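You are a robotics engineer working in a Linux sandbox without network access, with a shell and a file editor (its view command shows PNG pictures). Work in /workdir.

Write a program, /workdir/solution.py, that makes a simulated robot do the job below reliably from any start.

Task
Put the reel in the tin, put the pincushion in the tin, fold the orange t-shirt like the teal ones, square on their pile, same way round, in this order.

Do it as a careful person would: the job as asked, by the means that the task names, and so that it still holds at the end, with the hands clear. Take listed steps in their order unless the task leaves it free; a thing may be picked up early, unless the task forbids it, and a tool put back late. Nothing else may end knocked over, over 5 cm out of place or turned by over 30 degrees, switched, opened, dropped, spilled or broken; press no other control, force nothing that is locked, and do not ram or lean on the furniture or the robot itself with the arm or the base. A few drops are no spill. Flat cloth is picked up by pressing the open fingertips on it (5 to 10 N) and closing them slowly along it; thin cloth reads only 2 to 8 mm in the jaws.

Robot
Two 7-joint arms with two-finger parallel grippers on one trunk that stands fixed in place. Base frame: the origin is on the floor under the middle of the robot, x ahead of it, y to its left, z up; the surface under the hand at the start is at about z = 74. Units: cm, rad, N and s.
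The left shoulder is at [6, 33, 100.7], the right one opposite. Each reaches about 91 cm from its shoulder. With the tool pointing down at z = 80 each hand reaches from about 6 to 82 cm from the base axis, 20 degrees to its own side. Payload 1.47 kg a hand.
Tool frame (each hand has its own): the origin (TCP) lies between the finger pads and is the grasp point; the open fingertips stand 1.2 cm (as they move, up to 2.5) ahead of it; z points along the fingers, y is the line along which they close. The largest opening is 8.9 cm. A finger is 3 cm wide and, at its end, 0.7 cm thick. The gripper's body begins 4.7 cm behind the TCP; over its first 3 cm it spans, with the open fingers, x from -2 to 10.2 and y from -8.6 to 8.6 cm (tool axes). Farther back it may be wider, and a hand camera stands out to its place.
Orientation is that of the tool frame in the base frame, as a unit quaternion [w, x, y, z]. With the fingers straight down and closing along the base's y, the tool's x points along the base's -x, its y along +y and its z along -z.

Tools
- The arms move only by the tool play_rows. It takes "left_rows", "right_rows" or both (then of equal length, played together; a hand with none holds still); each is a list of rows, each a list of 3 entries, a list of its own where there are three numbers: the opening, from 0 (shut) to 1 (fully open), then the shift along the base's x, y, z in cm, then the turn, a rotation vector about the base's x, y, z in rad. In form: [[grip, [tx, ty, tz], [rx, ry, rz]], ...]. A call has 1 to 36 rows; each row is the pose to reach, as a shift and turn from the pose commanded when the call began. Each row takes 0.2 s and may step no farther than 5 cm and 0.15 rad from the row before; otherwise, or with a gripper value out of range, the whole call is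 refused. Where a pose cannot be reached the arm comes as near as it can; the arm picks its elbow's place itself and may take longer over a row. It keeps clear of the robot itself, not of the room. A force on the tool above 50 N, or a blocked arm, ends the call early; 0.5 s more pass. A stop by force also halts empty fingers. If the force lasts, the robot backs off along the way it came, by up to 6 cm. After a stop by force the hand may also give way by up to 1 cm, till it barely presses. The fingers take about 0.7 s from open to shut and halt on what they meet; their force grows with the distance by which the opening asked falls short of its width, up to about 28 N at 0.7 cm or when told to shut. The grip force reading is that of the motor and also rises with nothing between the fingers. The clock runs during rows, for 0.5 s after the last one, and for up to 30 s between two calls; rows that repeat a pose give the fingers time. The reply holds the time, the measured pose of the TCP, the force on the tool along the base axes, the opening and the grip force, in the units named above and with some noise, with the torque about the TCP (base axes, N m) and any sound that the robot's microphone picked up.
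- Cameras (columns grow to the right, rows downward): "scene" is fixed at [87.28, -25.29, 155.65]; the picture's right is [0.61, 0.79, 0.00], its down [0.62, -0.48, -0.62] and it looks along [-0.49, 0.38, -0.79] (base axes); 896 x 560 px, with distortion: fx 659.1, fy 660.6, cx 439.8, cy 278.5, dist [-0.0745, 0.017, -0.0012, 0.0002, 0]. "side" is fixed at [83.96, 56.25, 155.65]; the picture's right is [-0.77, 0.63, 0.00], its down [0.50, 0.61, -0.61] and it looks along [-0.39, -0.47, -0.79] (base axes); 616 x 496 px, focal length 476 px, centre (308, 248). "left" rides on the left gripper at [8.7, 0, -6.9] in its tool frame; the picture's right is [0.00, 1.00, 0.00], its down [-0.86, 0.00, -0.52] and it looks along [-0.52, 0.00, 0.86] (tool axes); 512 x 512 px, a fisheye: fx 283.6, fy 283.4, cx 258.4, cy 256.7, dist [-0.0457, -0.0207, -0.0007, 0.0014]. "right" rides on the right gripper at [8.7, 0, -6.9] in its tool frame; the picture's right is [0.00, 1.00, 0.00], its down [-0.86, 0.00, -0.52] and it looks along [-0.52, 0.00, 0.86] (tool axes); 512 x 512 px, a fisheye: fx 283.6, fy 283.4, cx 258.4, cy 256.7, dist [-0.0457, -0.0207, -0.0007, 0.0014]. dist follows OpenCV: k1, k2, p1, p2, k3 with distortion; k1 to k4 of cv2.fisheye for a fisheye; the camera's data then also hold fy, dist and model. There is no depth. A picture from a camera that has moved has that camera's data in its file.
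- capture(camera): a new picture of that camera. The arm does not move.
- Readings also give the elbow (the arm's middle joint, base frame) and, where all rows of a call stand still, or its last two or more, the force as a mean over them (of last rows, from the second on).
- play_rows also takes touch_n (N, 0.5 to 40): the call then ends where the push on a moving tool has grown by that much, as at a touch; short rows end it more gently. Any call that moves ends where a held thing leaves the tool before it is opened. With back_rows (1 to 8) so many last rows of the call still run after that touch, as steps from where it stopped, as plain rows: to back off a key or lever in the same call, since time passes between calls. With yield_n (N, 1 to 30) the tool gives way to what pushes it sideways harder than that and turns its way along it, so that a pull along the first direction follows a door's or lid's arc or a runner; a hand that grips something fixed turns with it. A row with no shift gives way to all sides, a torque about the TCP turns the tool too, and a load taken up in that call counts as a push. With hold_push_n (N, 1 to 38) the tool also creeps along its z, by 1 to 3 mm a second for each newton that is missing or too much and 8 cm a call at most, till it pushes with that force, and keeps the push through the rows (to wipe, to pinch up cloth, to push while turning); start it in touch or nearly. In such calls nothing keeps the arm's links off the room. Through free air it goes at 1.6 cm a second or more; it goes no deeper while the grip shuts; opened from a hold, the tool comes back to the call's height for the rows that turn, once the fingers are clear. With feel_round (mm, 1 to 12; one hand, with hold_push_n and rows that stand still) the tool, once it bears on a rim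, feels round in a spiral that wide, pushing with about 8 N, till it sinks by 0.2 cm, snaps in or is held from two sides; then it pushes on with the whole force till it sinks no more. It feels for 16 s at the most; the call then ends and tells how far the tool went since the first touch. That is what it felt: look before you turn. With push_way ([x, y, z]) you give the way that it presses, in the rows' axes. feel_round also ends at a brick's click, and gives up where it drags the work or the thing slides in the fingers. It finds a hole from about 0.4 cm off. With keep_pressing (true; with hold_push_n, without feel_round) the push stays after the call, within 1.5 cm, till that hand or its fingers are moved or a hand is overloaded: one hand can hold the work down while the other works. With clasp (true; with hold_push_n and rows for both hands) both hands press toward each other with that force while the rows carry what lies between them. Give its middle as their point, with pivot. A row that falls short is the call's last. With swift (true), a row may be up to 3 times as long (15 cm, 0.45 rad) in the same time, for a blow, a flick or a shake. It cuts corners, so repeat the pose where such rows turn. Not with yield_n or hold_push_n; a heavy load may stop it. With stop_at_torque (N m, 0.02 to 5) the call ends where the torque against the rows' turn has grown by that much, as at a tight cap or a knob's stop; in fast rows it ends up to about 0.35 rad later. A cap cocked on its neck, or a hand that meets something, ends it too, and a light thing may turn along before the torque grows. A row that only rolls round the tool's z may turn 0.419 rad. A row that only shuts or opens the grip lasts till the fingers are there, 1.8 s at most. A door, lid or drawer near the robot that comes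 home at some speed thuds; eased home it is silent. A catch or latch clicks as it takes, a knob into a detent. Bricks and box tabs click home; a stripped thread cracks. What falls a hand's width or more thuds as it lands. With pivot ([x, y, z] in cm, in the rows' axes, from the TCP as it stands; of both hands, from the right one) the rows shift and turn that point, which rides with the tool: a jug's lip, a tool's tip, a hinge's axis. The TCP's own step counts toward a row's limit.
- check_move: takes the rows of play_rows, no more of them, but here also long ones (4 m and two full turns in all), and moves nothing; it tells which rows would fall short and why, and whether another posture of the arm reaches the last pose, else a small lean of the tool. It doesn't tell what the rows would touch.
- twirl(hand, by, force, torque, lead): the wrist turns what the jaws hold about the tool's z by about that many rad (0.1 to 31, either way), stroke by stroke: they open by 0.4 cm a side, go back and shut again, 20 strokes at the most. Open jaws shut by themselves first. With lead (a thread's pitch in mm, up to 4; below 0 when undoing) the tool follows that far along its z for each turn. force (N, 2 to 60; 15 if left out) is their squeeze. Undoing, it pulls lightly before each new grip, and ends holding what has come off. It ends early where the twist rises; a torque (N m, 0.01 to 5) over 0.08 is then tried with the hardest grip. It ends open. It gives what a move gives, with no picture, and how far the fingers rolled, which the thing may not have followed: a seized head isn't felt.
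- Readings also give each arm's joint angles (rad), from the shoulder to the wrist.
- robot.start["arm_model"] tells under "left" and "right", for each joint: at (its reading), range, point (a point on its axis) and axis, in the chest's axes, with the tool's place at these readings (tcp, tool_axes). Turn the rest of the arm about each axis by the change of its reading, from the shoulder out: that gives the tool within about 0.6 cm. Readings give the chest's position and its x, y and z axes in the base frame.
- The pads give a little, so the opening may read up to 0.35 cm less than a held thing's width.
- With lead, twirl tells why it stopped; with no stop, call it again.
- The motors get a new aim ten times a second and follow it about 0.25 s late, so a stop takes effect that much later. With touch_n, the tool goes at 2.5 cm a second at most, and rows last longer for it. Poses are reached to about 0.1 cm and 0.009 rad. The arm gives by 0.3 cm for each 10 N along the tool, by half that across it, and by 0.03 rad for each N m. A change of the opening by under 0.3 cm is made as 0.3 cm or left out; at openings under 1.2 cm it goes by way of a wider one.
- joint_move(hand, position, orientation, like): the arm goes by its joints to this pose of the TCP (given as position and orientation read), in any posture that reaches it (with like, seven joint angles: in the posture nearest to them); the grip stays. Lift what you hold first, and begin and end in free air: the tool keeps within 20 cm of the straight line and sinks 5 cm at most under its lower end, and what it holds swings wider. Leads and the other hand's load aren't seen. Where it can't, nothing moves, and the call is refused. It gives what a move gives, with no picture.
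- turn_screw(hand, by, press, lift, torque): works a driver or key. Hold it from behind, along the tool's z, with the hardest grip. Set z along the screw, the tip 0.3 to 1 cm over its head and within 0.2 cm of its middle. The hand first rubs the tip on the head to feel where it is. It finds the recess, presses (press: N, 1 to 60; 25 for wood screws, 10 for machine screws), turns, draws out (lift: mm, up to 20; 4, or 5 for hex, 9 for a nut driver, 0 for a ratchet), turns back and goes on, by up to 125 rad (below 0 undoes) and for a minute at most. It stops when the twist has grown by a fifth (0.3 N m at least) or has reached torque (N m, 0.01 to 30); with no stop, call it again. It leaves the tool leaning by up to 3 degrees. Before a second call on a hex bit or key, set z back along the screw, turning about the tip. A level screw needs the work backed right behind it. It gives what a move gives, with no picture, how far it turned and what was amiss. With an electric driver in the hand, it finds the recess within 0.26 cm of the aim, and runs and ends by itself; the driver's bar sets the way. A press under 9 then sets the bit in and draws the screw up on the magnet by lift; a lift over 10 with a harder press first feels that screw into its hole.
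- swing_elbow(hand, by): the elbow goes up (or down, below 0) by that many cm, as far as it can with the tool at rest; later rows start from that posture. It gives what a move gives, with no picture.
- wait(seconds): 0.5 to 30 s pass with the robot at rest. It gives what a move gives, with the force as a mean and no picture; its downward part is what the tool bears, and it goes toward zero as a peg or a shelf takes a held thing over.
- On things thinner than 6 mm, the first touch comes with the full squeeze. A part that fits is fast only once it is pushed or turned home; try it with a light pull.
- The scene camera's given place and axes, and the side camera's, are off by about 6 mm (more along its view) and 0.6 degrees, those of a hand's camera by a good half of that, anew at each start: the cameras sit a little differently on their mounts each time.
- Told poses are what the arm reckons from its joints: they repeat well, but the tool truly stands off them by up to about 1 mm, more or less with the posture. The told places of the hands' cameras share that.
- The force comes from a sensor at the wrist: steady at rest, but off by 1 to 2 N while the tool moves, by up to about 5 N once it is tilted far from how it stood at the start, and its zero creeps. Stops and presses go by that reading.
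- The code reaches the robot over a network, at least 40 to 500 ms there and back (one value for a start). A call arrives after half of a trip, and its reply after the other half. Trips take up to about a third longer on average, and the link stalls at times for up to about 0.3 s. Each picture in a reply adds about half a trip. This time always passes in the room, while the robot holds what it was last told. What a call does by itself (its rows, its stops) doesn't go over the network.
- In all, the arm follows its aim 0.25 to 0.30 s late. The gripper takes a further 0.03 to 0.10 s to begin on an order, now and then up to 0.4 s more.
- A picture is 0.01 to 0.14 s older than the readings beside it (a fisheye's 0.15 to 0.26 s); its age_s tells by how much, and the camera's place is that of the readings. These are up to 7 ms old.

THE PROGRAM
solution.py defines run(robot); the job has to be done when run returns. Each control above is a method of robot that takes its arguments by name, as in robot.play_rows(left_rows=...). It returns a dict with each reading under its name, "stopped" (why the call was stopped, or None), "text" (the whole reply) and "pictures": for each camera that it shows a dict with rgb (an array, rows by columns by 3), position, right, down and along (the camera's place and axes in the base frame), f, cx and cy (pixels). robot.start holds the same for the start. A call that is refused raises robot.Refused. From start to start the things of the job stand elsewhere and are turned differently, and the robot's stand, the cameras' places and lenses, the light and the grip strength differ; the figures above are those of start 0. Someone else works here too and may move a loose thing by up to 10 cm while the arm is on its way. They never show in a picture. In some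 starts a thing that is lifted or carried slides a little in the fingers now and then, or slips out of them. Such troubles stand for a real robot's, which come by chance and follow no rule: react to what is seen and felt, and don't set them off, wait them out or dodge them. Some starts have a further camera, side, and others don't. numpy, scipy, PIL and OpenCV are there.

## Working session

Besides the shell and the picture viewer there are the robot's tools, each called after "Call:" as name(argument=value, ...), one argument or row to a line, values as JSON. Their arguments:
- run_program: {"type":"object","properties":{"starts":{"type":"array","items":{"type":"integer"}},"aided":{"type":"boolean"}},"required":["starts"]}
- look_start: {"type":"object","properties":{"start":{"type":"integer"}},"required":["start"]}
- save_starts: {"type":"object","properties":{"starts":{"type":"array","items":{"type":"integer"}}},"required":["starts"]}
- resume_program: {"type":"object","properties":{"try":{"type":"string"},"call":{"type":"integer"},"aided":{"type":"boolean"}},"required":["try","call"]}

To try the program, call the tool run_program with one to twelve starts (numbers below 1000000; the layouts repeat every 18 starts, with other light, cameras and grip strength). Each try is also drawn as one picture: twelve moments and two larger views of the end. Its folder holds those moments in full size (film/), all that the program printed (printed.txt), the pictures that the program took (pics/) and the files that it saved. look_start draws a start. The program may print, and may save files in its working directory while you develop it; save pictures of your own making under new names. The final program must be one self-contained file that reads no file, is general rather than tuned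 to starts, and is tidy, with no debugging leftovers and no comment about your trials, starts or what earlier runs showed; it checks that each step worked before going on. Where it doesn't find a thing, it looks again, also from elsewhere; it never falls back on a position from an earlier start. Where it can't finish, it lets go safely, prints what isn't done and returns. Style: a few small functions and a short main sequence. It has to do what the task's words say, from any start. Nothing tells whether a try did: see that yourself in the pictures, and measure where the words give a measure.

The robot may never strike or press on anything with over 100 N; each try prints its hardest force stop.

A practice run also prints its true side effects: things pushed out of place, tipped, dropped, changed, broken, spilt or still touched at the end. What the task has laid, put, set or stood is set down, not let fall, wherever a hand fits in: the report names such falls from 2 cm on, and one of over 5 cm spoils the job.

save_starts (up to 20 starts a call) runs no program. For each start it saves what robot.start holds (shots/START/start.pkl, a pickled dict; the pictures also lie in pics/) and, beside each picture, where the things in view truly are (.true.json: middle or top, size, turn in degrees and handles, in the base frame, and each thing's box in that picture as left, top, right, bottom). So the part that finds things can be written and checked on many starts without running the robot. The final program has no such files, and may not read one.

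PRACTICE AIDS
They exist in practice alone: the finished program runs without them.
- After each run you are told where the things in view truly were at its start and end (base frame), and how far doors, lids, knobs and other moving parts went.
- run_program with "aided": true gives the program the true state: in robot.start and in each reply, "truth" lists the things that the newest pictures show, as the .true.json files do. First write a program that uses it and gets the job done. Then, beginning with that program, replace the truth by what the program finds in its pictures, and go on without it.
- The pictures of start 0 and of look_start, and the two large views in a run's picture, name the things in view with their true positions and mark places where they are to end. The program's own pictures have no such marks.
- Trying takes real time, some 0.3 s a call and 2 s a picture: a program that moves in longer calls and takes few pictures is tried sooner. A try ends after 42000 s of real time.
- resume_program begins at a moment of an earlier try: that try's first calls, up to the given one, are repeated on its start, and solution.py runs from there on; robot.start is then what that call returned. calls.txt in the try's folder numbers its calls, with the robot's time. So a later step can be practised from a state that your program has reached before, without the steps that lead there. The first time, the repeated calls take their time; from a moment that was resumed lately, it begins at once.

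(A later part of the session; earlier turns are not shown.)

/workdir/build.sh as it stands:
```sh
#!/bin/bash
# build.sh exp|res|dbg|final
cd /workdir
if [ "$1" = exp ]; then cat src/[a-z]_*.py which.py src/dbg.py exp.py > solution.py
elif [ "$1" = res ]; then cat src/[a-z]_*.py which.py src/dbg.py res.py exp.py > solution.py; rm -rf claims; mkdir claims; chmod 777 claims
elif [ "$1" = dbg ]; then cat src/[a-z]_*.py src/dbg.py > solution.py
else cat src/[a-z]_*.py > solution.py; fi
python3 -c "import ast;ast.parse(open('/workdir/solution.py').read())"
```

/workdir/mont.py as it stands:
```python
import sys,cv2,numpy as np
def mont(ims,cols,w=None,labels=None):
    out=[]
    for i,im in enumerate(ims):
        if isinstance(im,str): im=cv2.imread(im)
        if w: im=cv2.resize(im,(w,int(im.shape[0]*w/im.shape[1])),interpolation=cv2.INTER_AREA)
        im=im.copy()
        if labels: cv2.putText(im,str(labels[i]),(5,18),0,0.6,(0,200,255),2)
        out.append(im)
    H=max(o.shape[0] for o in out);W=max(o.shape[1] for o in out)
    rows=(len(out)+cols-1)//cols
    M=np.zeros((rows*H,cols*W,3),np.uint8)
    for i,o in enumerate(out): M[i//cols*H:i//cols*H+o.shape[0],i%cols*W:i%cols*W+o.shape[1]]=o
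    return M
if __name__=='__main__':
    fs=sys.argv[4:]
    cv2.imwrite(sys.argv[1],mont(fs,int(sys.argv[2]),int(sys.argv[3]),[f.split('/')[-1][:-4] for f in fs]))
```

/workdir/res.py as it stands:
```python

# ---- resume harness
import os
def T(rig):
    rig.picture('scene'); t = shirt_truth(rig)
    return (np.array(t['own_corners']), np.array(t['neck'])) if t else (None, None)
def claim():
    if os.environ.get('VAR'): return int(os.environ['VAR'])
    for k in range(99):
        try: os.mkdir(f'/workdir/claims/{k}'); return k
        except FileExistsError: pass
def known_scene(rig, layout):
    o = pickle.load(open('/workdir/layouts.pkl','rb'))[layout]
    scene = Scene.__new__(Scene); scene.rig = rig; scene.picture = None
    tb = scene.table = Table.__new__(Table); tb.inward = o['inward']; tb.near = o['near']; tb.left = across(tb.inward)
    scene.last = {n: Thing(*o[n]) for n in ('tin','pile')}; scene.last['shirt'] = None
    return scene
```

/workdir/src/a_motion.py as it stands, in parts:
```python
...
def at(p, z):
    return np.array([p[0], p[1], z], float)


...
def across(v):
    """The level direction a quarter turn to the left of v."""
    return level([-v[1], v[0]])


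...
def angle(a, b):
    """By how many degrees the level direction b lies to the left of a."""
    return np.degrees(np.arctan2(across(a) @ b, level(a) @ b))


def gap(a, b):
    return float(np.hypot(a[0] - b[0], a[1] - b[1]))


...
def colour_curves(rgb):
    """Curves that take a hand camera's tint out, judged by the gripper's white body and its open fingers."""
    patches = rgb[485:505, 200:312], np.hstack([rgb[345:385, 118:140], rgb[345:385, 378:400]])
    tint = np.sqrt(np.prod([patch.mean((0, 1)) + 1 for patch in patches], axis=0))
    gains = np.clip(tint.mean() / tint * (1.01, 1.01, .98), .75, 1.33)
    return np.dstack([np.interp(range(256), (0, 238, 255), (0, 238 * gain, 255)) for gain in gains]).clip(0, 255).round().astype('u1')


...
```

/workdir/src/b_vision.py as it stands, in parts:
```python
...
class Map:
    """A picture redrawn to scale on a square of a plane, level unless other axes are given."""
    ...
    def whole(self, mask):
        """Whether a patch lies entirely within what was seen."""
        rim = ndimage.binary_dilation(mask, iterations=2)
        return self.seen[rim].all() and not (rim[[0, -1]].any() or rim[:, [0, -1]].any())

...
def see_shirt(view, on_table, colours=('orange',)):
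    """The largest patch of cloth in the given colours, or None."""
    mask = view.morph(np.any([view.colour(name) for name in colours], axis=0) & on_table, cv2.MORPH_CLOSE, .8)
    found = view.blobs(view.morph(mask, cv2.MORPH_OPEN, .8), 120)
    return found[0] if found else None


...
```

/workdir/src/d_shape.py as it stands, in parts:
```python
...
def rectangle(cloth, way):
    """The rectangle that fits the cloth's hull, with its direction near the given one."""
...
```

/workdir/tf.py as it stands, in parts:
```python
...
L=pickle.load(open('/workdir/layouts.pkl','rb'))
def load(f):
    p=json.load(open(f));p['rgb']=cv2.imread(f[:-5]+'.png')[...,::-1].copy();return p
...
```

View /workdir/view/a.png

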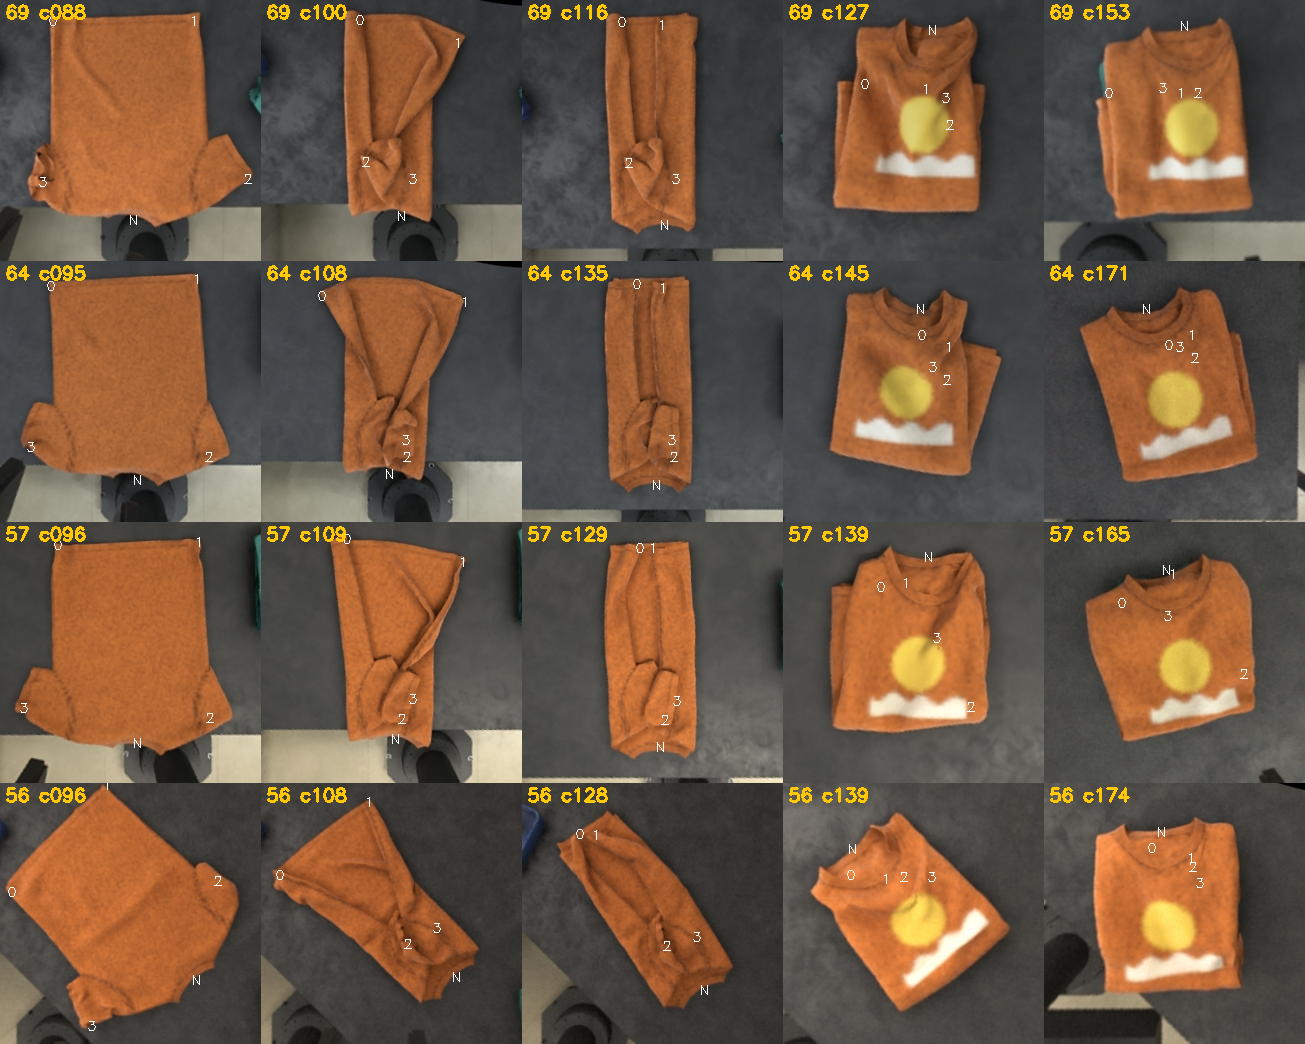

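```bash
cd /workdir; for s in 54 55 56 57 58 59 61 64 65 67 69; do echo "== $s"; grep '^M' runs/019_start$s/log.txt | grep -E 'M flat|M side|misfit|orange 5.4' | cut -c1-250; grep '^M see' runs/019_start$s/log.txt | tail -1 | cut -c1-250; cat runs/019_start$s/printed.txt | head -3| cut -c1-200; done
```

```text
== 54
M flat t155 True (s-1.4 d46.0 a-180) [[0.2,-15.0],[1.3,14.8],[34.3,24.4],[34.3,-22.5],[43.0,-0.1]] z76.3
M side [32.0,-23.0] [32.0,2.1]
M side [32.5,25.2] [32.5,-4.3]
M side [6.3,-14.7] [3.0,-3.0]
M side [6.2,14.1] [3.0,3.1]
M see t324 orange 5.4 (s-24.8 d21.4 a12) [23.3,18.7] ends [12.2,12.2] [9.0,9.4,9.9] [8.6,9.2,10.1] [('[-0.0,-0.5]', -1), ('[1.4,-0.7]', -3)] [[5.3,2.0],[4.7,-2.8],[5.9,3.7],[4.5,-2.9],[10.4,0.1]] z81.6
M misfit 1.5 [-1.5,-0.9] [1.5,1.3]
M see t343 teal+orange 5.2 (s-37.0 d35.3 a27) [23.3,18.7] ends [12.2,12.1] [9.0,9.5,9.9] [8.8,9.4,10.1] [('[0.0,-0.5]', -1), ('[0.8,-1.5]', -3)] [[5.7,2.0],[4.7,-2.9],[6.2,3.7],[4.4,-2.9],[10.4,0.3]] z81.4
== 55
M flat t146 True (s-0.5 d45.6 a-179) [[0.7,-14.0],[0.9,15.2],[34.3,25.0],[34.3,-23.4],[43.0,0.5]] z76.3
M side [32.5,-25.0] [32.5,4.1]
M side [32.5,25.2] [32.5,-4.3]
M side [5.8,-14.1] [3.0,-3.1]
M side [7.0,14.0] [3.0,3.2]
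M see t303 orange 5.4 (s-23.8 d23.2 a12) [21.8,19.7] ends [11.4,11.3] [9.5,10.1,10.3] [9.1,10.1,10.5] [('[-0.6,-0.5]', 0), ('[0.6,-0.7]', -2)] [[6.8,2.2],[7.0,-3.0],[-2.0,-8.6],[3.7,-2.8],[9.6,-0.5]] z81.7
M misfit 1.6 [-0.1,-1.6] [0.9,1.1]
M see t319 teal+orange 5.2 (s-33.3 d34.6 a20) [22.2,19.7] ends [11.5,11.5] [9.6,10.1,10.3] [9.2,10.1,10.5] [('[-0.9,-0.3]', 0), ('[0.3,-0.9]', -3)] [[6.9,2.3],[7.2,-3.1],[-2.2,-8.6],[3.6,-2.8],[9.8,-0.4]] z81.4
== 56
M flat t218 True (s43.5 d26.2 a-91) [[3.5,-14.6],[1.7,15.2],[32.0,17.5],[35.0,-22.3],[43.4,-0.4]] z77.3
M side [32.0,-22.5] [32.0,1.6]
M side [30.0,19.3] [30.0,1.6]
M side [5.2,-13.0] [3.0,-4.2]
M side [6.3,13.8] [3.0,3.4]
M see t389 orange 5.4 (s-8.0 d15.1 a47) [22.0,18.8] ends [11.2,11.5] [9.1,9.9,9.4] [9.4,9.4,9.5] [('[-1.7,-0.6]', 2), ('[-0.8,-1.1]', -1)] [[7.6,1.8],[6.1,-3.4],[4.9,-3.5],[2.7,-4.4],[9.7,0.4]] z81.7
M misfit 0.8 [0.1,-0.6] [0.8,0.7]
M see t408 teal+orange 5.2 (s-21.1 d37.0 a-20) [22.2,18.5] ends [11.5,11.6] [9.3,9.3,9.5] [9.1,9.4,9.5] [('[-1.0,-0.4]', 3), ('[0.2,-1.1]', 0)] [[8.4,1.4],[6.9,-3.2],[5.7,-3.4],[3.6,-4.6],[10.6,-0.1]] z81.9
== 57
M flat t173 True (s20.0 d40.2 a-179) [[0.6,-14.0],[1.1,15.2],[37.7,16.2],[34.1,-22.4],[42.4,0.8]] z76.1
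M side [33.0,-24.7] [33.0,3.8]
M side [35.0,20.6] [35.0,0.3]
M side [2.5,-11.8] [2.5,-5.0]
M side [6.8,15.4] [3.0,3.0]
M see t324 orange 5.4 (s-14.6 d29.3 a13) [20.5,20.2] ends [10.8,10.8] [9.7,10.6,10.3] [9.0,10.6,10.8] [('[0.4,0.6]', -1), ('[1.7,0.4]', -3)] [[6.9,5.4],[9.1,-2.0],[-5.9,-8.0],[3.9,-0.2],[9.8,-1.3]] z82.1
M misfit 2.6 [-0.3,-2.6] [0.2,1.6]
M see t341 teal+orange 5.2 (s-3.0 d30.7 a13) [20.7,20.3] ends [10.9,10.8] [9.9,10.7,10.3] [9.2,10.4,11.0] [('[0.5,0.5]', 0), ('[1.9,0.2]', -3)] [[7.1,5.4],[9.2,-1.9],[-5.8,-8.0],[4.0,-0.0],[10.1,-1.2]] z81.9
== 58
M flat t212 True (s39.6 d25.3 a-93) [[2.6,-12.9],[1.2,13.2],[31.8,17.9],[32.3,-16.0],[43.7,-0.1]] z77.9
M side [30.0,-19.9] [30.0,-1.0]
M side [31.5,20.6] [31.5,0.3]
M side [7.3,-15.2] [3.0,-3.0]
M side [7.9,13.9] [3.0,3.3]
M see t373 orange 5.4 (s-3.8 d13.1 a58) [22.4,17.9] ends [11.8,11.6] [8.4,9.2,9.5] [8.7,9.2,9.2] [('[-1.1,0.3]', 2), ('[-0.3,-0.1]', -1)] [[6.0,1.8],[3.3,0.1],[1.4,-4.0],[1.2,1.6],[10.1,0.2]] z82.1
M misfit 0.8 [-0.7,-0.3] [0.8,0.1]
M see t390 teal+orange 5.2 (s-23.9 d37.9 a-18) [22.4,18.3] ends [11.9,11.8] [8.6,9.4,9.9] [8.8,9.4,9.6] [('[-1.0,0.4]', 4), ('[0.1,-0.5]', 1)] [[6.0,1.8],[3.5,-0.1],[1.4,-4.0],[1.1,1.2],[10.1,-0.4]] z81.7
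== 59
M flat t170 True (s10.0 d40.8 a-180) [[0.6,-15.0],[0.5,14.6],[34.5,23.4],[34.7,-22.9],[42.4,0.1]] z76.3
M side [30.5,-23.2] [30.5,2.3]
M side [33.5,24.2] [33.5,-3.3]
M side [6.6,-14.2] [3.0,-3.0]
M side [6.0,15.0] [3.0,3.0]
M see t318 orange 5.4 (s-14.7 d24.7 a16) [21.1,18.1] ends [10.8,11.1] [9.0,9.6,8.7] [9.0,8.9,9.3] [('[0.1,-0.1]', 1), ('[1.5,-0.5]', -2)] [[7.5,0.9],[7.2,-0.3],[3.3,-4.4],[-4.1,-1.6],[9.4,1.3]] z82.1
M misfit 1.0 [-0.2,-0.2] [0.2,1.0]
M see t332 teal+orange 5.2 (s-20.7 d33.8 a17) [21.2,18.2] ends [10.8,11.1] [9.1,9.6,8.8] [9.1,8.9,9.4] [('[0.1,-0.1]', 1), ('[1.3,-0.5]', -2)] [[7.8,0.7],[7.2,-0.4],[3.3,-4.4],[-4.2,-1.4],[9.4,1.2]] z82.0
== 61
M flat t177 True (s-0.3 d46.2 a-179) [[0.3,-14.7],[1.8,14.2],[30.9,21.7],[34.9,-22.6],[43.2,-0.2]] z77.2
M side [32.5,-23.8] [32.5,2.9]
M side [30.0,21.5] [30.0,-0.6]
M side [6.7,-13.7] [3.0,-3.5]
M side [6.5,-13.9] [3.0,-3.3]
M side [6.3,-14.1] [3.0,-3.1]
M side [6.5,14.9] [3.0,3.0]
M see t360 orange 5.4 (s-28.4 d17.4 a5) [23.0,18.8] ends [12.1,11.8] [9.3,9.4,9.7] [8.9,9.7,10.2] [('[0.9,0.1]', 0), ('[2.3,-0.4]', -2)] [[6.4,3.1],[6.9,-2.5],[4.4,1.4],[4.2,-4.8],[10.6,0.2]] z81.4
M misfit 1.6 [-1.6,-1.5] [0.6,0.4]
M see t376 teal+orange 5.2 (s-17.1 d25.8 a-12) [23.3,19.0] ends [12.1,12.0] [9.5,9.6,9.7] [8.9,9.7,10.2] [('[0.9,0.4]', 0), ('[2.0,-0.8]', -3)] [[6.4,3.5],[6.9,-2.3],[4.4,1.7],[4.3,-4.4],[10.6,0.5]] z81.5
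== 64
M flat t201 True (s7.9 d40.1 a-178) [[1.2,-15.2],[1.6,15.3],[38.6,15.5],[34.4,-21.2],[42.5,0.4]] z76.3
M side [30.0,-22.9] [30.0,2.0]
M side [33.5,19.2] [33.5,1.7]
M side [5.3,-14.0] [3.0,-3.2]
M side [8.4,14.6] [3.0,3.0]
M side [2.5,-11.3] [2.5,-5.0]
M see t394 orange 5.4 (s-22.9 d19.7 a13) [22.9,18.8] ends [12.1,12.0] [9.2,9.2,9.7] [9.2,9.9,8.9] [('[0.5,0.9]', 0), ('[1.8,0.7]', -3)] [[5.0,-0.9],[5.5,-4.1],[2.5,-3.7],[4.4,-2.2],[10.2,0.9]] z81.8
M misfit 1.6 [-1.6,-1.6] [0.9,0.5]
M see t411 teal+orange 5.2 (s-22.8 d27.3 a2) [23.1,18.9] ends [12.2,12.2] [9.4,9.3,9.9] [9.2,9.8,9.1] [('[0.1,0.9]', 1), ('[1.5,0.5]', -1)] [[5.1,-0.8],[5.4,-3.8],[2.3,-3.6],[4.4,-2.4],[10.5,0.8]] z81.7
== 65
M flat t200 True (s41.2 d26.4 a-90) [[2.2,-14.1],[1.1,14.5],[32.7,16.3],[31.9,-16.1],[43.4,-0.5]] z76.8
M side [30.0,-20.7] [30.0,-0.2]
M side [30.0,20.0] [30.0,0.9]
M side [6.3,-14.9] [3.0,-3.0]
M side [8.1,14.6] [3.0,3.0]
M see t350 orange 5.4 (s-9.6 d14.2 a53) [22.8,18.2] ends [12.1,11.6] [8.4,9.2,9.4] [8.5,9.3,9.8] [('[-0.8,0.3]', -1), ('[-0.6,0.4]', -8)] [[6.5,0.7],[5.1,-1.2],[5.2,-4.1],[-0.2,2.7],[10.2,0.9]] z81.7
M misfit 1.2 [-1.2,-0.7] [0.5,0.2]
M see t364 teal+orange 5.2 (s-25.2 d31.1 a-1) [22.3,18.5] ends [11.7,11.5] [9.0,9.3,9.7] [8.7,9.2,9.8] [('[-0.7,0.6]', 2), ('[-0.2,0.3]', -5)] [[7.1,0.3],[5.6,-1.1],[5.6,-4.1],[-0.5,1.8],[10.5,0.7]] z81.6
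== 67
M flat t151 True (s10.1 d45.0 a-178) [[0.8,-14.1],[0.6,14.7],[32.6,24.0],[34.4,-22.7],[42.9,0.6]] z75.9
M side [32.5,-24.7] [32.5,3.8]
M side [31.0,21.1] [31.0,-0.2]
M side [6.5,14.9] [3.0,3.0]
M see t278 orange 5.4 (s-26.1 d18.8 a10) [21.9,19.8] ends [11.5,11.7] [9.2,10.6,10.4] [9.0,9.6,10.3] [('[-0.1,0.0]', 1), ('[1.2,-0.2]', -2)] [[6.0,3.4],[6.1,-2.4],[3.2,-2.3],[-0.5,1.6],[9.7,-1.0]] z82.0
M misfit 1.6 [-0.8,-1.4] [0.8,1.6]
M see t279 teal+orange 5.2 (s-26.1 d18.8 a10) [22.0,19.9] ends [11.6,11.7] [9.1,10.7,10.5] [9.0,9.7,10.4] [('[-0.1,0.0]', 1), ('[1.2,-0.2]', -2)] [[6.0,3.4],[6.1,-2.4],[3.2,-2.3],[-0.5,1.6],[9.7,-1.0]] z82.0
== 69
M flat t171 True (s10.2 d40.8 a-178) [[0.9,-15.2],[2.0,14.2],[35.1,24.3],[34.4,-18.3],[42.9,-0.0]] z76.8
M side [33.0,-21.6] [33.0,0.7]
M side [32.5,25.2] [32.5,-4.3]
M side [7.1,14.0] [3.0,3.2]
M see t314 orange 5.4 (s-24.2 d15.6 a7) [24.0,18.4] ends [12.3,12.7] [9.8,9.9,8.2] [8.9,9.2,9.4] [('[0.8,0.2]', 1), ('[2.2,-0.0]', -2)] [[4.6,8.0],[3.6,-1.3],[3.3,-3.6],[4.4,0.9],[12.3,-2.7]] z81.9
M misfit 2.4 [-2.4,-0.6] [1.1,0.8]
M see t330 teal+orange 5.2 (s-26.4 d18.4 a17) [23.7,19.1] ends [12.1,12.6] [10.1,10.2,9.2] [9.5,9.3,9.6] [('[0.2,0.5]', -1), ('[1.5,0.2]', -4)] [[4.3,8.1],[3.4,-1.2],[3.0,-3.3],[4.8,0.7],[12.2,-2.8]] z81.5
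```

```bash
cd /workdir; ./build.sh dbg; time (python3 dry.py 0 2 8 15 2>&1 | cut -c1-200 | tail -40)
```

```text
  lay (s-2 d30 a0) (s-25 d21 a11) space 2.7 radii [63, 83, 71]
  slide 4.9 (s-25 d21 a11) (s-37 d36 a28)
  t 193
    #99 play_ 15 ['carry:1358', '_split:1613']  ['!! left q3 0.1 q4 1.28 q5 0.2 q6 0.6 q7 2.7']
    #100 play_ 5 ['let_go:1038', 'lay_on_pile:1472']  ['!! left q3 0.1 q4 1.30 q5 0.1 q6 0.8 q7 2.7']
== 2
  lanes (s8 d46 a180) (s39 d26 a-90) short 0.0 pile (s-27 d36 a-33)
  tin [13. -8.]
  slide 0 (s7 d28 a-88) (s10 d21 a-105)
  across (s41 d29 a-104) pull 22 (s14 d22 a76)
  slide 0.5 (s14 d22 a76) (s18 d15 a67)
  slide 4.2 (s-27 d36 a-33) (s-10 d13 a53)
  lay (s18 d15 a68) (s-10 d13 a49) space 1.8 radii [72, 84, 79]
  slide 4.9 (s-10 d13 a49) (s-27 d36 a-27)
  tin [-13.   8.]
  t 247
    #119 play_ 19 ['pinch:1018', 'take:1354']  ['!! arms 1 L5 R3 row16']
    #120 play_ 3 ['pinch:1020', 'take:1354']  ['!! arms 1 L5 R3 row0']
    #121 play_ 4 ['pinch:1025', 'take:1354']  ['!! arms 1 L5 R3 row2']
    #122 play_ 20 ['carry:1358', '_split:1613']  ['!! arms 1 L5 R3 row5']
== 8
  lanes (s31 d46 a180) (s31 d46 a180) short 17.0 pile (s-4 d30 a33)
  slide 4.2 (s-4 d30 a33) (s-25 d30 a-0)
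  lanes (s11 d46 a180) (s11 d46 a180) short 6.0 pile (s-25 d30 a2)
  slide 0 (s10 d28 a-178) (s11 d37 a179)
  across (s11 d49 a179) pull 22 (s11 d21 a-1)
  slide 4.2 (s-25 d30 a2) (s-19 d22 a13)
  lay (s11 d21 a-1) (s-19 d22 a12) space 8.8 radii [66, 83, 71]
  slide 4.9 (s-19 d22 a12) (s-4 d30 a27)
  t 216
== 15
  lanes (s10 d46 a180) (s10 d46 a180) short 5.0 pile (s-27 d20 a34)
  tin [9. 0.]
  slide 0 (s9 d29 a-178) (s10 d38 a178)
  across (s10 d49 a178) pull 22 (s11 d21 a-2)
  slide 4.2 (s-27 d20 a34) (s-24 d16 a7)
  lay (s11 d21 a-2) (s-24 d16 a9) space 14.0 radii [66, 83, 70]
  slide 4.9 (s-24 d16 a8) (s-27 d20 a28)
  tin [-9.  0.]
  t 212
real	0m14.748s
user	0m14.693s
sys	0m0.325s
```

```bash
cd /workdir; cp -r src old/src020
```

```text
(no output)
```

Call:
run_program(
  starts=[78,81,84,86,88,89,80,87,82,74,77,79],
  aided=false,
)

```text
start 78: the program ran to its end; ended at 329 s after 183 calls; force stops 0; side effects: none; picture: runs/023_start78/film.png
truly, at the start (base frame, cm): reel middle [56.4, 30.9, 75.5], turned 159.0 degrees; mending tin top [53.6, 16.2, 74.4], turned -92.0 degrees; pincushion middle [60.6, -36.5, 75.6], turned -68.0 degrees; orange t-shirt middle [68.4, -8.5, 76.6], its own corners (two of the hem, then the upper outer ends) [[70.0, -9.5, 74.1], [67.8, -3.2, 74.1], [66.5, 0.8, 74.5], [73.3, -17.1, 74.1]], the middle of its top edge [70.8, 2.7, 74.1], 24% lying open; tin middle [53.6, 16.2, 75.7], turned -92.0 degrees
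truly, at the end (base frame, cm): reel middle [50.1, 18.1, 75.9], turned 89.0 degrees; mending tin top [53.6, 17.1, 74.4], turned -92.0 degrees; pincushion middle [56.3, 17.0, 76.0], turned -66.0 degrees; orange t-shirt middle [77.6, -35.9, 79.5], its own corners (two of the hem, then the upper outer ends) [[85.4, -36.6, 79.4], [84.9, -38.9, 79.1], [80.6, -41.9, 79.1], [79.4, -37.3, 80.0]], the middle of its top edge [88.1, -35.5, 78.4], 27% lying open

start 81: the program ran to its end; ended at 375 s after 183 calls; force stops 0; side effects: none; picture: runs/023_start81/film.png
truly, at the start (base frame, cm): reel middle [56.4, 5.2, 75.5], turned -156.0 degrees; mending tin top [76.8, 24.8, 74.4], turned -76.0 degrees; pincushion middle [50.7, -24.4, 75.6], turned -67.0 degrees; orange t-shirt middle [69.3, -17.7, 76.6], its own corners (two of the hem, then the upper outer ends) [[71.1, -18.0, 74.1], [66.8, -12.9, 74.1], [64.0, -9.7, 74.5], [77.1, -23.8, 74.1]], the middle of its top edge [67.3, -6.3, 74.1], 24% lying open; folded teal t-shirt middle [64.1, -42.3, 77.1], turned -66.0 degrees; folded teal t-shirt middle [65.4, -42.7, 75.0], turned -68.0 degrees
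truly, at the end (base frame, cm): reel middle [74.3, 24.2, 75.9], turned 104.0 degrees; mending tin top [76.8, 24.8, 74.4], turned -76.0 degrees; pincushion middle [79.8, 25.7, 76.0], turned 0.0 degrees; orange t-shirt middle [62.9, -42.2, 79.4], its own corners (two of the hem, then the upper outer ends) [[69.4, -37.3, 79.0], [71.7, -43.6, 79.0], [67.5, -48.2, 79.1], [66.3, -42.7, 80.0]], the middle of its top edge [73.6, -39.4, 78.3], 29% lying open

start 84: the program ran to its end; ended at 410 s after 180 calls; force stops 0; side effects: none; picture: runs/023_start84/film.png
truly, at the start (base frame, cm): reel middle [52.4, 11.5, 75.5], turned -138.0 degrees; mending tin top [59.9, 36.0, 74.4], turned 161.0 degrees; pincushion middle [48.2, -12.5, 75.6], turned -113.0 degrees; orange t-shirt middle [69.4, -0.4, 76.6], its own corners (two of the hem, then the upper outer ends) [[71.2, -0.7, 74.1], [66.9, 4.4, 74.1], [64.2, 7.6, 74.5], [77.1, -6.6, 74.1]], the middle of its top edge [67.5, 11.0, 74.1], 24% lying open; tin middle [59.9, 36.0, 75.7], turned 161.0 degrees
truly, at the end (base frame, cm): reel middle [59.0, 33.4, 75.9], turned -19.0 degrees; mending tin top [59.9, 36.0, 74.4], turned 161.0 degrees; pincushion middle [60.8, 39.0, 76.0], turned 6.0 degrees; orange t-shirt middle [74.4, -31.3, 79.5], its own corners (two of the hem, then the upper outer ends) [[83.2, -28.0, 79.2], [82.4, -30.2, 79.6], [80.0, -34.7, 79.0], [74.3, -31.7, 78.6]], the middle of its top edge [83.8, -26.8, 78.8], 27% lying open

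start 86: the program ran to its end; ended at 431 s after 189 calls; force stops 0; side effects: none; picture: runs/023_start86/film.png
truly, at the start (base frame, cm): reel middle [56.3, 28.4, 75.5], turned 145.0 degrees; mending tin top [60.6, 50.6, 74.4], turned 23.0 degrees; pincushion middle [47.6, 16.8, 75.6], turned 133.0 degrees; orange t-shirt middle [69.1, 22.1, 76.6], its own corners (two of the hem, then the upper outer ends) [[70.8, 21.2, 74.1], [68.2, 27.4, 74.1], [66.5, 31.2, 74.5], [74.7, 13.9, 74.1]], the middle of its top edge [70.6, 33.5, 74.1], 24% lying open; tin middle [60.6, 50.6, 75.7], turned 23.0 degrees; folded teal t-shirt middle [71.0, -4.2, 77.1], turned -86.0 degrees
truly, at the end (base frame, cm): reel middle [61.9, 48.4, 75.9], turned 112.0 degrees; mending tin top [60.6, 50.6, 74.4], turned 23.0 degrees; pincushion middle [59.6, 53.8, 76.0], turned 79.0 degrees; orange t-shirt middle [69.6, -4.8, 79.3], its own corners (two of the hem, then the upper outer ends) [[74.7, -1.1, 79.0], [73.9, -5.0, 79.2], [76.1, -1.0, 78.3], [76.9, -5.6, 79.2]], the middle of its top edge [81.8, -2.7, 78.3], 32% lying open

start 88: the program ran to its end; ended at 332 s after 183 calls; force stops 0; side effects: none; picture: runs/023_start88/film.png
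truly, at the start (base frame, cm): reel middle [55.1, 12.6, 75.5], turned -108.0 degrees; mending tin top [65.4, 29.3, 74.4], turned -125.0 degrees; pincushion middle [56.0, -23.0, 75.6], turned 177.0 degrees; orange t-shirt middle [70.6, -17.8, 76.6], its own corners (two of the hem, then the upper outer ends) [[72.5, -18.0, 74.1], [67.7, -13.3, 74.1], [64.7, -10.3, 74.5], [78.9, -23.2, 74.1]], the middle of its top edge [67.7, -6.6, 74.1], 24% lying open; tin middle [65.4, 29.3, 75.7], turned -125.0 degrees
truly, at the end (base frame, cm): reel middle [63.1, 31.2, 75.9], turned 55.0 degrees; mending tin top [65.5, 29.3, 74.4], turned -125.0 degrees; pincushion middle [68.0, 27.9, 76.0], turned -176.0 degrees; orange t-shirt middle [76.2, -37.5, 79.5], its own corners (two of the hem, then the upper outer ends) [[85.9, -34.8, 79.0], [84.5, -38.5, 78.9], [77.0, -43.9, 78.7], [78.1, -43.3, 80.0]], the middle of its top edge [86.4, -39.0, 78.5], 27% lying open

start 89: the program ran to its end; ended at 392 s after 187 calls; force stops 0; side effects: none; picture: runs/023_start89/film.png
truly, at the start (base frame, cm): reel middle [55.5, 31.0, 75.5], turned 11.0 degrees; mending tin top [69.6, 31.7, 74.4], turned -152.0 degrees; pincushion middle [57.5, -3.4, 75.6], turned 98.0 degrees; orange t-shirt middle [68.3, 4.2, 76.6], its own corners (two of the hem, then the upper outer ends) [[70.1, 3.7, 74.1], [66.4, 9.2, 74.1], [64.0, 12.7, 74.5], [75.3, -2.8, 74.1]], the middle of its top edge [67.7, 15.7, 74.1], 24% lying open; tin middle [69.6, 31.7, 75.7], turned -152.0 degrees
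truly, at the end (base frame, cm): reel middle [70.9, 35.7, 75.9], turned 28.0 degrees; mending tin top [70.9, 32.2, 74.4], turned -151.0 degrees; pincushion middle [72.1, 30.8, 76.0], turned 8.0 degrees; orange t-shirt middle [63.8, -30.5, 79.3], its own corners (two of the hem, then the upper outer ends) [[70.8, -28.2, 79.1], [69.8, -32.5, 79.0], [67.8, -33.3, 79.0], [70.1, -33.0, 79.9]], the middle of its top edge [76.1, -29.2, 78.3], 29% lying open

start 80: the program ran to its end; ended at 342 s after 193 calls; force stops 1, the hardest at 50 N; side effects: none; picture: runs/023_start80/film.png
truly, at the start (base frame, cm): reel middle [61.9, 41.8, 75.5], turned -68.0 degrees; mending tin top [60.4, 58.0, 74.4], turned 94.0 degrees; pincushion middle [57.5, 9.3, 75.6], turned 101.0 degrees; orange t-shirt middle [78.4, 22.1, 76.6], its own corners (two of the hem, then the upper outer ends) [[80.3, 22.2, 74.1], [74.9, 26.2, 74.1], [71.5, 28.7, 74.5], [87.3, 17.8, 74.1]], the middle of its top edge [73.9, 32.7, 74.1], 24% lying open; tin middle [60.4, 58.0, 75.7], turned 94.0 degrees; folded teal t-shirt middle [76.4, -2.6, 77.1], turned -56.0 degrees
truly, at the end (base frame, cm): reel middle [57.7, 57.7, 75.9], turned -85.0 degrees; mending tin top [60.5, 58.1, 74.4], turned 94.0 degrees; pincushion middle [63.5, 58.2, 76.0], turned 129.0 degrees; orange t-shirt middle [75.5, -3.8, 79.4], its own corners (two of the hem, then the upper outer ends) [[82.3, -0.4, 78.8], [83.7, -3.5, 79.4], [82.4, -2.0, 78.5], [71.4, 0.1, 79.0]], the middle of its top edge [83.6, 2.1, 78.3], 29% lying open

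start 87: the program ran to its end; ended at 402 s after 186 calls; force stops 0; side effects: none; picture: runs/023_start87/film.png
truly, at the start (base frame, cm): reel middle [53.4, 16.7, 75.5], turned 144.0 degrees; mending tin top [75.9, 35.5, 74.4], turned -151.0 degrees; pincushion middle [66.6, -7.8, 75.6], turned 86.0 degrees; orange t-shirt middle [76.3, 7.3, 76.6], its own corners (two of the hem, then the upper outer ends) [[78.0, 6.4, 74.1], [75.4, 12.6, 74.1], [73.7, 16.5, 74.5], [81.8, -0.9, 74.1]], the middle of its top edge [77.9, 18.7, 74.1], 24% lying open; folded teal t-shirt middle [66.5, -26.9, 77.1], turned -56.0 degrees; folded teal t-shirt middle [67.6, -27.3, 75.0], turned -59.0 degrees
truly, at the end (base frame, cm): reel middle [74.6, 38.7, 75.9], turned 29.0 degrees; mending tin top [76.0, 35.9, 74.4], turned -151.0 degrees; pincushion middle [77.4, 33.6, 76.0], turned 62.0 degrees; orange t-shirt middle [65.0, -26.9, 79.4], its own corners (two of the hem, then the upper outer ends) [[70.1, -22.4, 79.2], [70.2, -24.5, 80.0], [71.4, -30.7, 79.2], [67.3, -22.0, 79.2]], the middle of its top edge [75.2, -23.4, 78.3], 29% lying open

start 82: the program ran to its end; ended at 395 s after 189 calls; force stops 0; side effects: none; picture: runs/023_start82/film.png
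truly, at the start (base frame, cm): reel middle [56.6, 22.7, 75.5], turned 9.0 degrees; mending tin top [65.3, 52.8, 74.4], turned -82.0 degrees; pincushion middle [55.7, 4.4, 75.6], turned -2.0 degrees; orange t-shirt middle [72.2, 21.5, 76.6], its own corners (two of the hem, then the upper outer ends) [[74.1, 21.1, 74.1], [69.7, 26.2, 74.1], [66.9, 29.3, 74.5], [80.0, 15.4, 74.1]], the middle of its top edge [70.1, 32.7, 74.1], 24% lying open
truly, at the end (base frame, cm): reel middle [63.0, 53.0, 75.9], turned 97.0 degrees; mending tin top [65.3, 52.9, 74.4], turned -82.0 degrees; pincushion middle [68.1, 53.7, 76.0], turned 38.0 degrees; orange t-shirt middle [74.0, -21.0, 79.4], its own corners (two of the hem, then the upper outer ends) [[81.1, -17.6, 78.8], [80.8, -24.7, 78.7], [76.6, -28.3, 79.9], [78.8, -22.7, 80.3]], the middle of its top edge [85.0, -18.9, 78.4], 30% lying open

start 74: the program ran to its end; ended at 398 s after 212 calls; force stops 0; side effects: none; picture: runs/023_start74/film.png
truly, at the start (base frame, cm): reel middle [61.8, -15.5, 75.5], turned -164.0 degrees; mending tin top [76.4, -19.0, 74.4], turned 63.0 degrees; pincushion middle [43.1, -32.5, 75.6], turned 130.0 degrees; orange t-shirt middle [60.2, -41.2, 76.6], its own corners (two of the hem, then the upper outer ends) [[60.9, -43.0, 74.1], [62.6, -36.5, 74.1], [63.7, -32.4, 74.5], [59.7, -51.1, 74.1]], the middle of its top edge [68.3, -33.0, 74.1], 24% lying open; folded teal t-shirt middle [43.5, -75.6, 77.1], turned -165.0 degrees
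truly, at the end (base frame, cm): reel middle [73.7, -17.8, 75.9], turned -116.0 degrees; mending tin top [76.4, -18.4, 74.4], turned 64.0 degrees; pincushion middle [78.9, -19.7, 76.0], turned 103.0 degrees; orange t-shirt middle [43.7, -74.1, 79.7], its own corners (two of the hem, then the upper outer ends) [[45.3, -79.5, 78.7], [45.2, -82.1, 79.5], [42.2, -81.5, 79.3], [42.8, -74.2, 79.5]], the middle of its top edge [51.0, -81.7, 78.8], 24% lying open

start 77: the program ran to its end; ended at 396 s after 189 calls; force stops 0; side effects: none; picture: runs/023_start77/film.png
truly, at the start (base frame, cm): reel middle [56.3, 12.7, 75.5], turned 171.0 degrees; mending tin top [69.9, 34.1, 74.4], turned -158.0 degrees; pincushion middle [60.6, -5.0, 75.6], turned 107.0 degrees; orange t-shirt middle [75.4, 12.3, 76.6], its own corners (two of the hem, then the upper outer ends) [[77.3, 12.4, 74.1], [71.9, 16.3, 74.1], [68.4, 18.8, 74.5], [84.4, 8.2, 74.1]], the middle of its top edge [70.8, 22.9, 74.1], 24% lying open; tin middle [69.9, 34.1, 75.7], turned -158.0 degrees
truly, at the end (base frame, cm): reel middle [70.9, 32.3, 75.9], turned -158.0 degrees; mending tin top [69.9, 34.9, 74.4], turned -158.0 degrees; pincushion middle [68.9, 37.6, 76.0], turned 74.0 degrees; orange t-shirt middle [79.6, -21.0, 79.6], its own corners (two of the hem, then the upper outer ends) [[86.3, -16.0, 79.0], [86.7, -18.3, 79.3], [84.2, -27.5, 78.6], [74.7, -17.0, 79.0]], the middle of its top edge [89.4, -17.8, 78.3], 27% lying open

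start 79: the program ran to its end; ended at 339 s after 189 calls; force stops 0; side effects: none; picture: runs/023_start79/film.png
truly, at the start (base frame, cm): reel middle [51.0, 28.7, 75.5], turned 43.0 degrees; mending tin top [54.7, 47.5, 74.4], turned -63.0 degrees; pincushion middle [48.4, -28.3, 75.6], turned -25.0 degrees; orange t-shirt middle [62.7, 9.2, 76.6], its own corners (two of the hem, then the upper outer ends) [[64.4, 8.4, 74.1], [61.3, 14.3, 74.1], [59.2, 18.0, 74.5], [68.9, 1.5, 74.1]], the middle of its top edge [63.2, 20.7, 74.1], 24% lying open; folded teal t-shirt middle [69.1, -16.2, 77.1], turned -110.0 degrees; folded teal t-shirt middle [69.6, -16.9, 75.0], turned -113.0 degrees; tin middle [54.7, 47.5, 75.7], turned -63.0 degrees
truly, at the end (base frame, cm): reel middle [52.5, 46.7, 75.9], turned 117.0 degrees; mending tin top [54.8, 47.5, 74.4], turned -63.0 degrees; pincushion middle [57.0, 49.0, 76.0], turned 61.0 degrees; orange t-shirt middle [67.6, -16.0, 79.4], its own corners (two of the hem, then the upper outer ends) [[74.9, -14.6, 79.0], [73.5, -19.4, 78.9], [74.0, -17.0, 78.2], [71.6, -20.9, 79.6]], the middle of its top edge [79.2, -18.2, 78.3], 30% lying open
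```

```bash
cd /workdir; ls runs | tail -20; for s in 78 81 84 86 88 89 80 87 82 74 77 79; do echo "== $s"; grep '^M' runs/023_start$s/log.txt | grep -E 'misfit|orange 5.4|pick.*None|False' | cut -c1-150; grep '^M see' runs/023_start$s/log.txt | tail -1 | cut -c1-150; cat runs/023_start$s/printed.txt | head -3| cut -c1-200; done; cat st2.py ortho.py
```

```text
019_start58
019_start59
019_start61
019_start62
019_start64
019_start65
019_start67
019_start69
023_start74
023_start77
023_start78
023_start79
023_start80
023_start81
023_start82
023_start84
023_start86
023_start87
023_start88
023_start89
== 78
M see t296 orange 5.4 (s-27.0 d19.9 a10) [21.3,18.0] ends [11.1,11.2] [8.8,9.3,9.4] [8.5,9.3,9.4] [] None
M misfit 0.8 [-0.1,-0.2] [0.8,0.8]
M see t310 teal+orange 5.2 (s-35.8 d36.8 a-4) [21.6,17.9] ends [11.2,11.5] [9.1,9.0,9.2] [8.6,9.3,9.3] [] None
== 81
M see t352 orange 5.4 (s-31.9 d13.5 a4) [22.1,18.9] ends [11.5,11.5] [9.3,9.7,9.8] [8.9,9.6,10.1] [] None
M misfit 1.3 [-0.5,-1.3] [0.7,0.6]
M see t365 teal+orange 5.2 (s-41.6 d21.7 a18) [22.2,19.0] ends [11.6,11.5] [9.4,9.6,9.8] [9.0,9.7,10.1] [] None
== 84
M see t373 orange 5.4 (s-21.2 d24.5 a12) [20.9,18.9] ends [10.7,10.7] [9.0,9.9,9.9] [9.0,9.5,9.9] [] None
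M misfit 1.0 [0.8,-1.0] [0.8,0.8]
M see t394 teal+orange 5.2 (s-30.7 d33.8 a22) [21.1,18.9] ends [10.8,10.8] [9.2,9.8,9.9] [9.1,9.6,9.9] [] None
== 86
M see t392 orange 5.4 (s-23.4 d22.7 a9) [24.1,19.7] ends [12.6,12.6] [9.6,10.2,10.6] [9.2,9.8,10.8] [] None
M misfit 1.9 [-1.9,-1.6] [1.6,1.6]
M see t411 teal+orange 5.2 (s-5.2 d29.0 a9) [24.2,19.9] ends [12.7,12.6] [9.7,10.3,10.7] [9.4,9.8,10.8] [] None
== 88
M see t306 orange 5.4 (s-28.4 d18.4 a7) [21.7,18.8] ends [11.2,11.0] [8.7,9.7,9.9] [9.2,9.2,9.8] [] None
M misfit 0.9 [-0.9,-0.9] [-0.4,0.6]
M see t323 teal+orange 5.2 (s-37.9 d34.6 a-6) [21.8,19.2] ends [11.2,11.3] [9.0,9.7,10.2] [9.3,9.5,10.1] [] None
== 89
M see t345 orange 5.4 (s-27.1 d18.9 a7) [22.8,18.5] ends [12.0,11.9] [9.1,9.2,9.7] [8.8,9.6,8.6] [] None
M misfit 1.6 [-0.9,-0.9] [1.6,1.0]
M see t362 teal+orange 5.2 (s-30.5 d22.8 a6) [23.0,18.6] ends [12.0,12.0] [9.2,9.0,9.6] [9.0,9.6,8.7] [] None
== 80
M see t312 orange 5.4 (s-17.6 d22.7 a16) [22.0,19.8] ends [11.6,11.6] [9.5,10.4,10.2] [9.2,9.9,10.2] [] None
M misfit 1.9 [-0.5,-0.5] [0.8,1.9]
M see t327 teal+orange 5.2 (s-3.6 d29.8 a28) [22.1,19.9] ends [11.6,11.7] [9.7,10.3,10.3] [9.4,9.9,10.3] [] None
== 87
M see t355 orange 5.4 (s-25.0 d17.0 a11) [22.6,18.7] ends [11.8,11.8] [9.0,9.2,10.0] [9.3,9.2,9.8] [] None
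M misfit 1.3 [-0.5,-1.3] [1.3,0.3]
M see t372 teal+orange 5.2 (s-27.4 d19.2 a22) [22.6,18.9] ends [11.6,11.9] [9.0,9.3,9.9] [9.5,9.5,9.9] [] None
== 82
M see t358 orange 5.4 (s-22.3 d20.3 a8) [22.3,19.4] ends [11.4,11.7] [9.5,9.8,10.0] [9.5,9.9,10.0] [] None
M misfit 2.1 [-0.3,-2.1] [1.0,0.0]
M see t376 teal+orange 5.2 (s-21.3 d28.3 a2) [22.5,19.5] ends [11.6,11.9] [9.7,9.8,10.0] [9.5,10.0,9.9] [] None
== 74
M see t355 orange 5.4 (s-7.8 d15.0 a44) [20.6,18.1] ends [11.1,10.6] [8.7,9.0,9.8] [8.9,9.0,8.8] [] None
M misfit 0.7 [0.1,-0.7] [-0.2,-0.3]
M see t371 teal+orange 5.2 (s-21.5 d36.8 a-19) [22.0,18.9] ends [11.9,11.0] [8.2,9.8,10.4] [8.8,9.5,10.2] [] None
== 77
M see t346 orange 5.4 (s-15.8 d24.4 a14) [22.3,18.4] ends [11.6,11.3] [8.9,9.5,9.6] [9.1,9.5,9.4] [] None
M misfit 0.7 [-0.5,-0.7] [0.4,0.2]
M see t363 teal+orange 5.2 (s-20.6 d33.7 a17) [22.3,18.6] ends [11.6,11.5] [9.0,9.5,9.7] [9.3,9.5,9.4] [] None
== 79
M see t314 orange 5.4 (s-28.4 d18.2 a5) [23.2,19.6] ends [12.2,12.1] [9.6,10.0,10.2] [9.1,10.2,10.7] [] None
M misfit 2.5 [-0.8,-2.5] [1.3,0.3]
M see t328 teal+orange 5.2 (s-16.3 d26.6 a-13) [23.3,19.8] ends [12.2,12.1] [9.7,10.0,10.3] [9.1,10.1,10.9] [] None
"""st2.py out run cols half cell pattern starts... : ortho hand pictures whose caller matches, one row per start"""
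import sys,glob,json,cv2,re,os
from ortho import *
out,run,cols,half,cell,pat=sys.argv[1:7];cols=int(cols)
ims=[];labs=[]
def ok(f):
    m=json.load(open(f[:-4]+'.json'))
    if not re.search(pat,' '.join(m['who'])): return False
    T=m.get('truth');Z=os.environ.get('Z')
    return not Z or (T and (T['centre'][2]>78)==(Z=='top') and np.hypot(*(np.array(T['centre'])-m['position'])[:2])<25)
for s in sys.argv[7:]:
    fs=[f for f in sorted(glob.glob(f'runs/{run}_start{s}/c*_*t.png')) if ok(f)]
    fs=fs[:cols] if os.environ.get('FIRST') else fs[-cols:]
    row=[]
    for f in fs:
        m=load(f);T=m.get('truth');z=74.8;c=None
        if T: c=np.array(T['centre']);z=max(74.8,c[2])
        row.append(ortho(f,float(half),float(cell),z,c))
    labs+=[s+' '+f.split('/')[-1][:4] for f in fs]+['']*(cols-len(fs))
    ims+=row+[np.zeros((10,10,3),np.uint8)]*(cols-len(fs))
cv2.imwrite(out,mont(ims,cols*int(os.environ.get('K',1)),None,labs))
"""ortho.py out cols half cell file... : top-down redraw of hand pictures with truth marks"""
import sys,cv2,json,numpy as np
from mont import mont
G={};exec(open('/workdir/src/a_motion.py').read()+open('/workdir/src/b_vision.py').read(),G)
def load(f):
    m=json.load(open(f[:-4]+'.json'));m['rgb']=cv2.imread(f);return m
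def ortho(f,half=32,cell=.15,z=74.6,c=None):
    m=load(f);T=m.get('truth')
    if c is None:
        c=np.array(m['position'])+np.array(m['along'])*(m['position'][2]-74)/max(-m['along'][2],.3)
        if T and T['neck'][2]>70:c=np.array(T['centre'])
    v=G['Map'](m,G['at'](c,z),half,cell,rows=(-1,0,0),columns=(0,-1,0));im=v.rgb.copy()
    if T:
        for k,p in enumerate(T['own_corners']+[T['neck']]):
            i=((np.array(p)-v.origin)@v.axes.T/v.cell).astype(int);cv2.putText(im,'0123N'[k],(int(i[1])-4,int(i[0])+4),0,.45,(255,255,255),1)
    return im
if __name__=='__main__':
    fs=sys.argv[5:]
    cv2.imwrite(sys.argv[1],mont([ortho(f,float(sys.argv[3]),float(sys.argv[4])) for f in fs],int(sys.argv[2]),None,[f.split('/')[-2][9:]+' '+f.split('/')[-1][:4] for f in fs]))
```

```bash
cd /workdir; cat > fin.py <<'E'
"""fin.py out run starts... : last top view of the loaded pile, to scale, collar up, with the teal outline (22.9x18.9) and the bare pile's fit"""
from tf import *
out,run=sys.argv[1:3];ims=[];labs=[]
for s in sys.argv[3:]:
    d=f'runs/{run}_start{s}';o=L[int(s)%18];best=None
    fs=sorted(glob.glob(d+'/pics/*_left.json')+glob.glob(d+'/pics/*_right.json'),key=lambda f:int(f.split('/')[-1].split('_')[0]))
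    fs=[f for f in fs if 'true' not in f]
    for f in fs[::-1]:
        p=load(f);p['jaws']=8.88;h=f[:-5].split('_')[-1];f0=[x for x in fs if h in x][0]
        p['rgb']=cv2.LUT(p['rgb'],colour_curves(load(f0)['rgb']))
        v=Map(p,at(o['pile'][0],79.3),24,.15);m=see_shirt(v,v.seen,('orange','teal'))
        if m is None or not v.whole(m): continue
        b=rectangle(v.points[m],o['pile'][1])
        if gap(b.middle,p['position'])<22 or best is None: best=(f,p,b)
        if gap(b.middle,p['position'])<22: break
    if best is None: print(s,'none');continue
    f,p,b=best;v=Map(p,at(b.middle,79.3),16,.1,rows=-b.way,columns=-across(b.way));im=v.rgb[...,::-1].copy()
    cv2.rectangle(im,(160-94,160-114),(160+94,160+114),(255,255,255),1);cv2.line(im,(160,20),(160,60),(255,255,255),1)
    ims.append(im);labs.append(f'{s} {b.length:.1f}x{b.width:.1f} {gap(b.middle,o["pile"][0]):.1f}cm {angle(o["pile"][1],b.way):.0f}d')
cv2.imwrite(out,mont(ims,4,None,labs))
E
ls runs/023_start78/pics | head -8; python3 fin.py view/a.png 023 78 81 84 86 88 89 80 87 82 74 77 79
```

```text
000_left.json
000_left.png
000_right.json
000_right.png
000_scene.json
000_scene.png
000_side.json
000_side.png
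```

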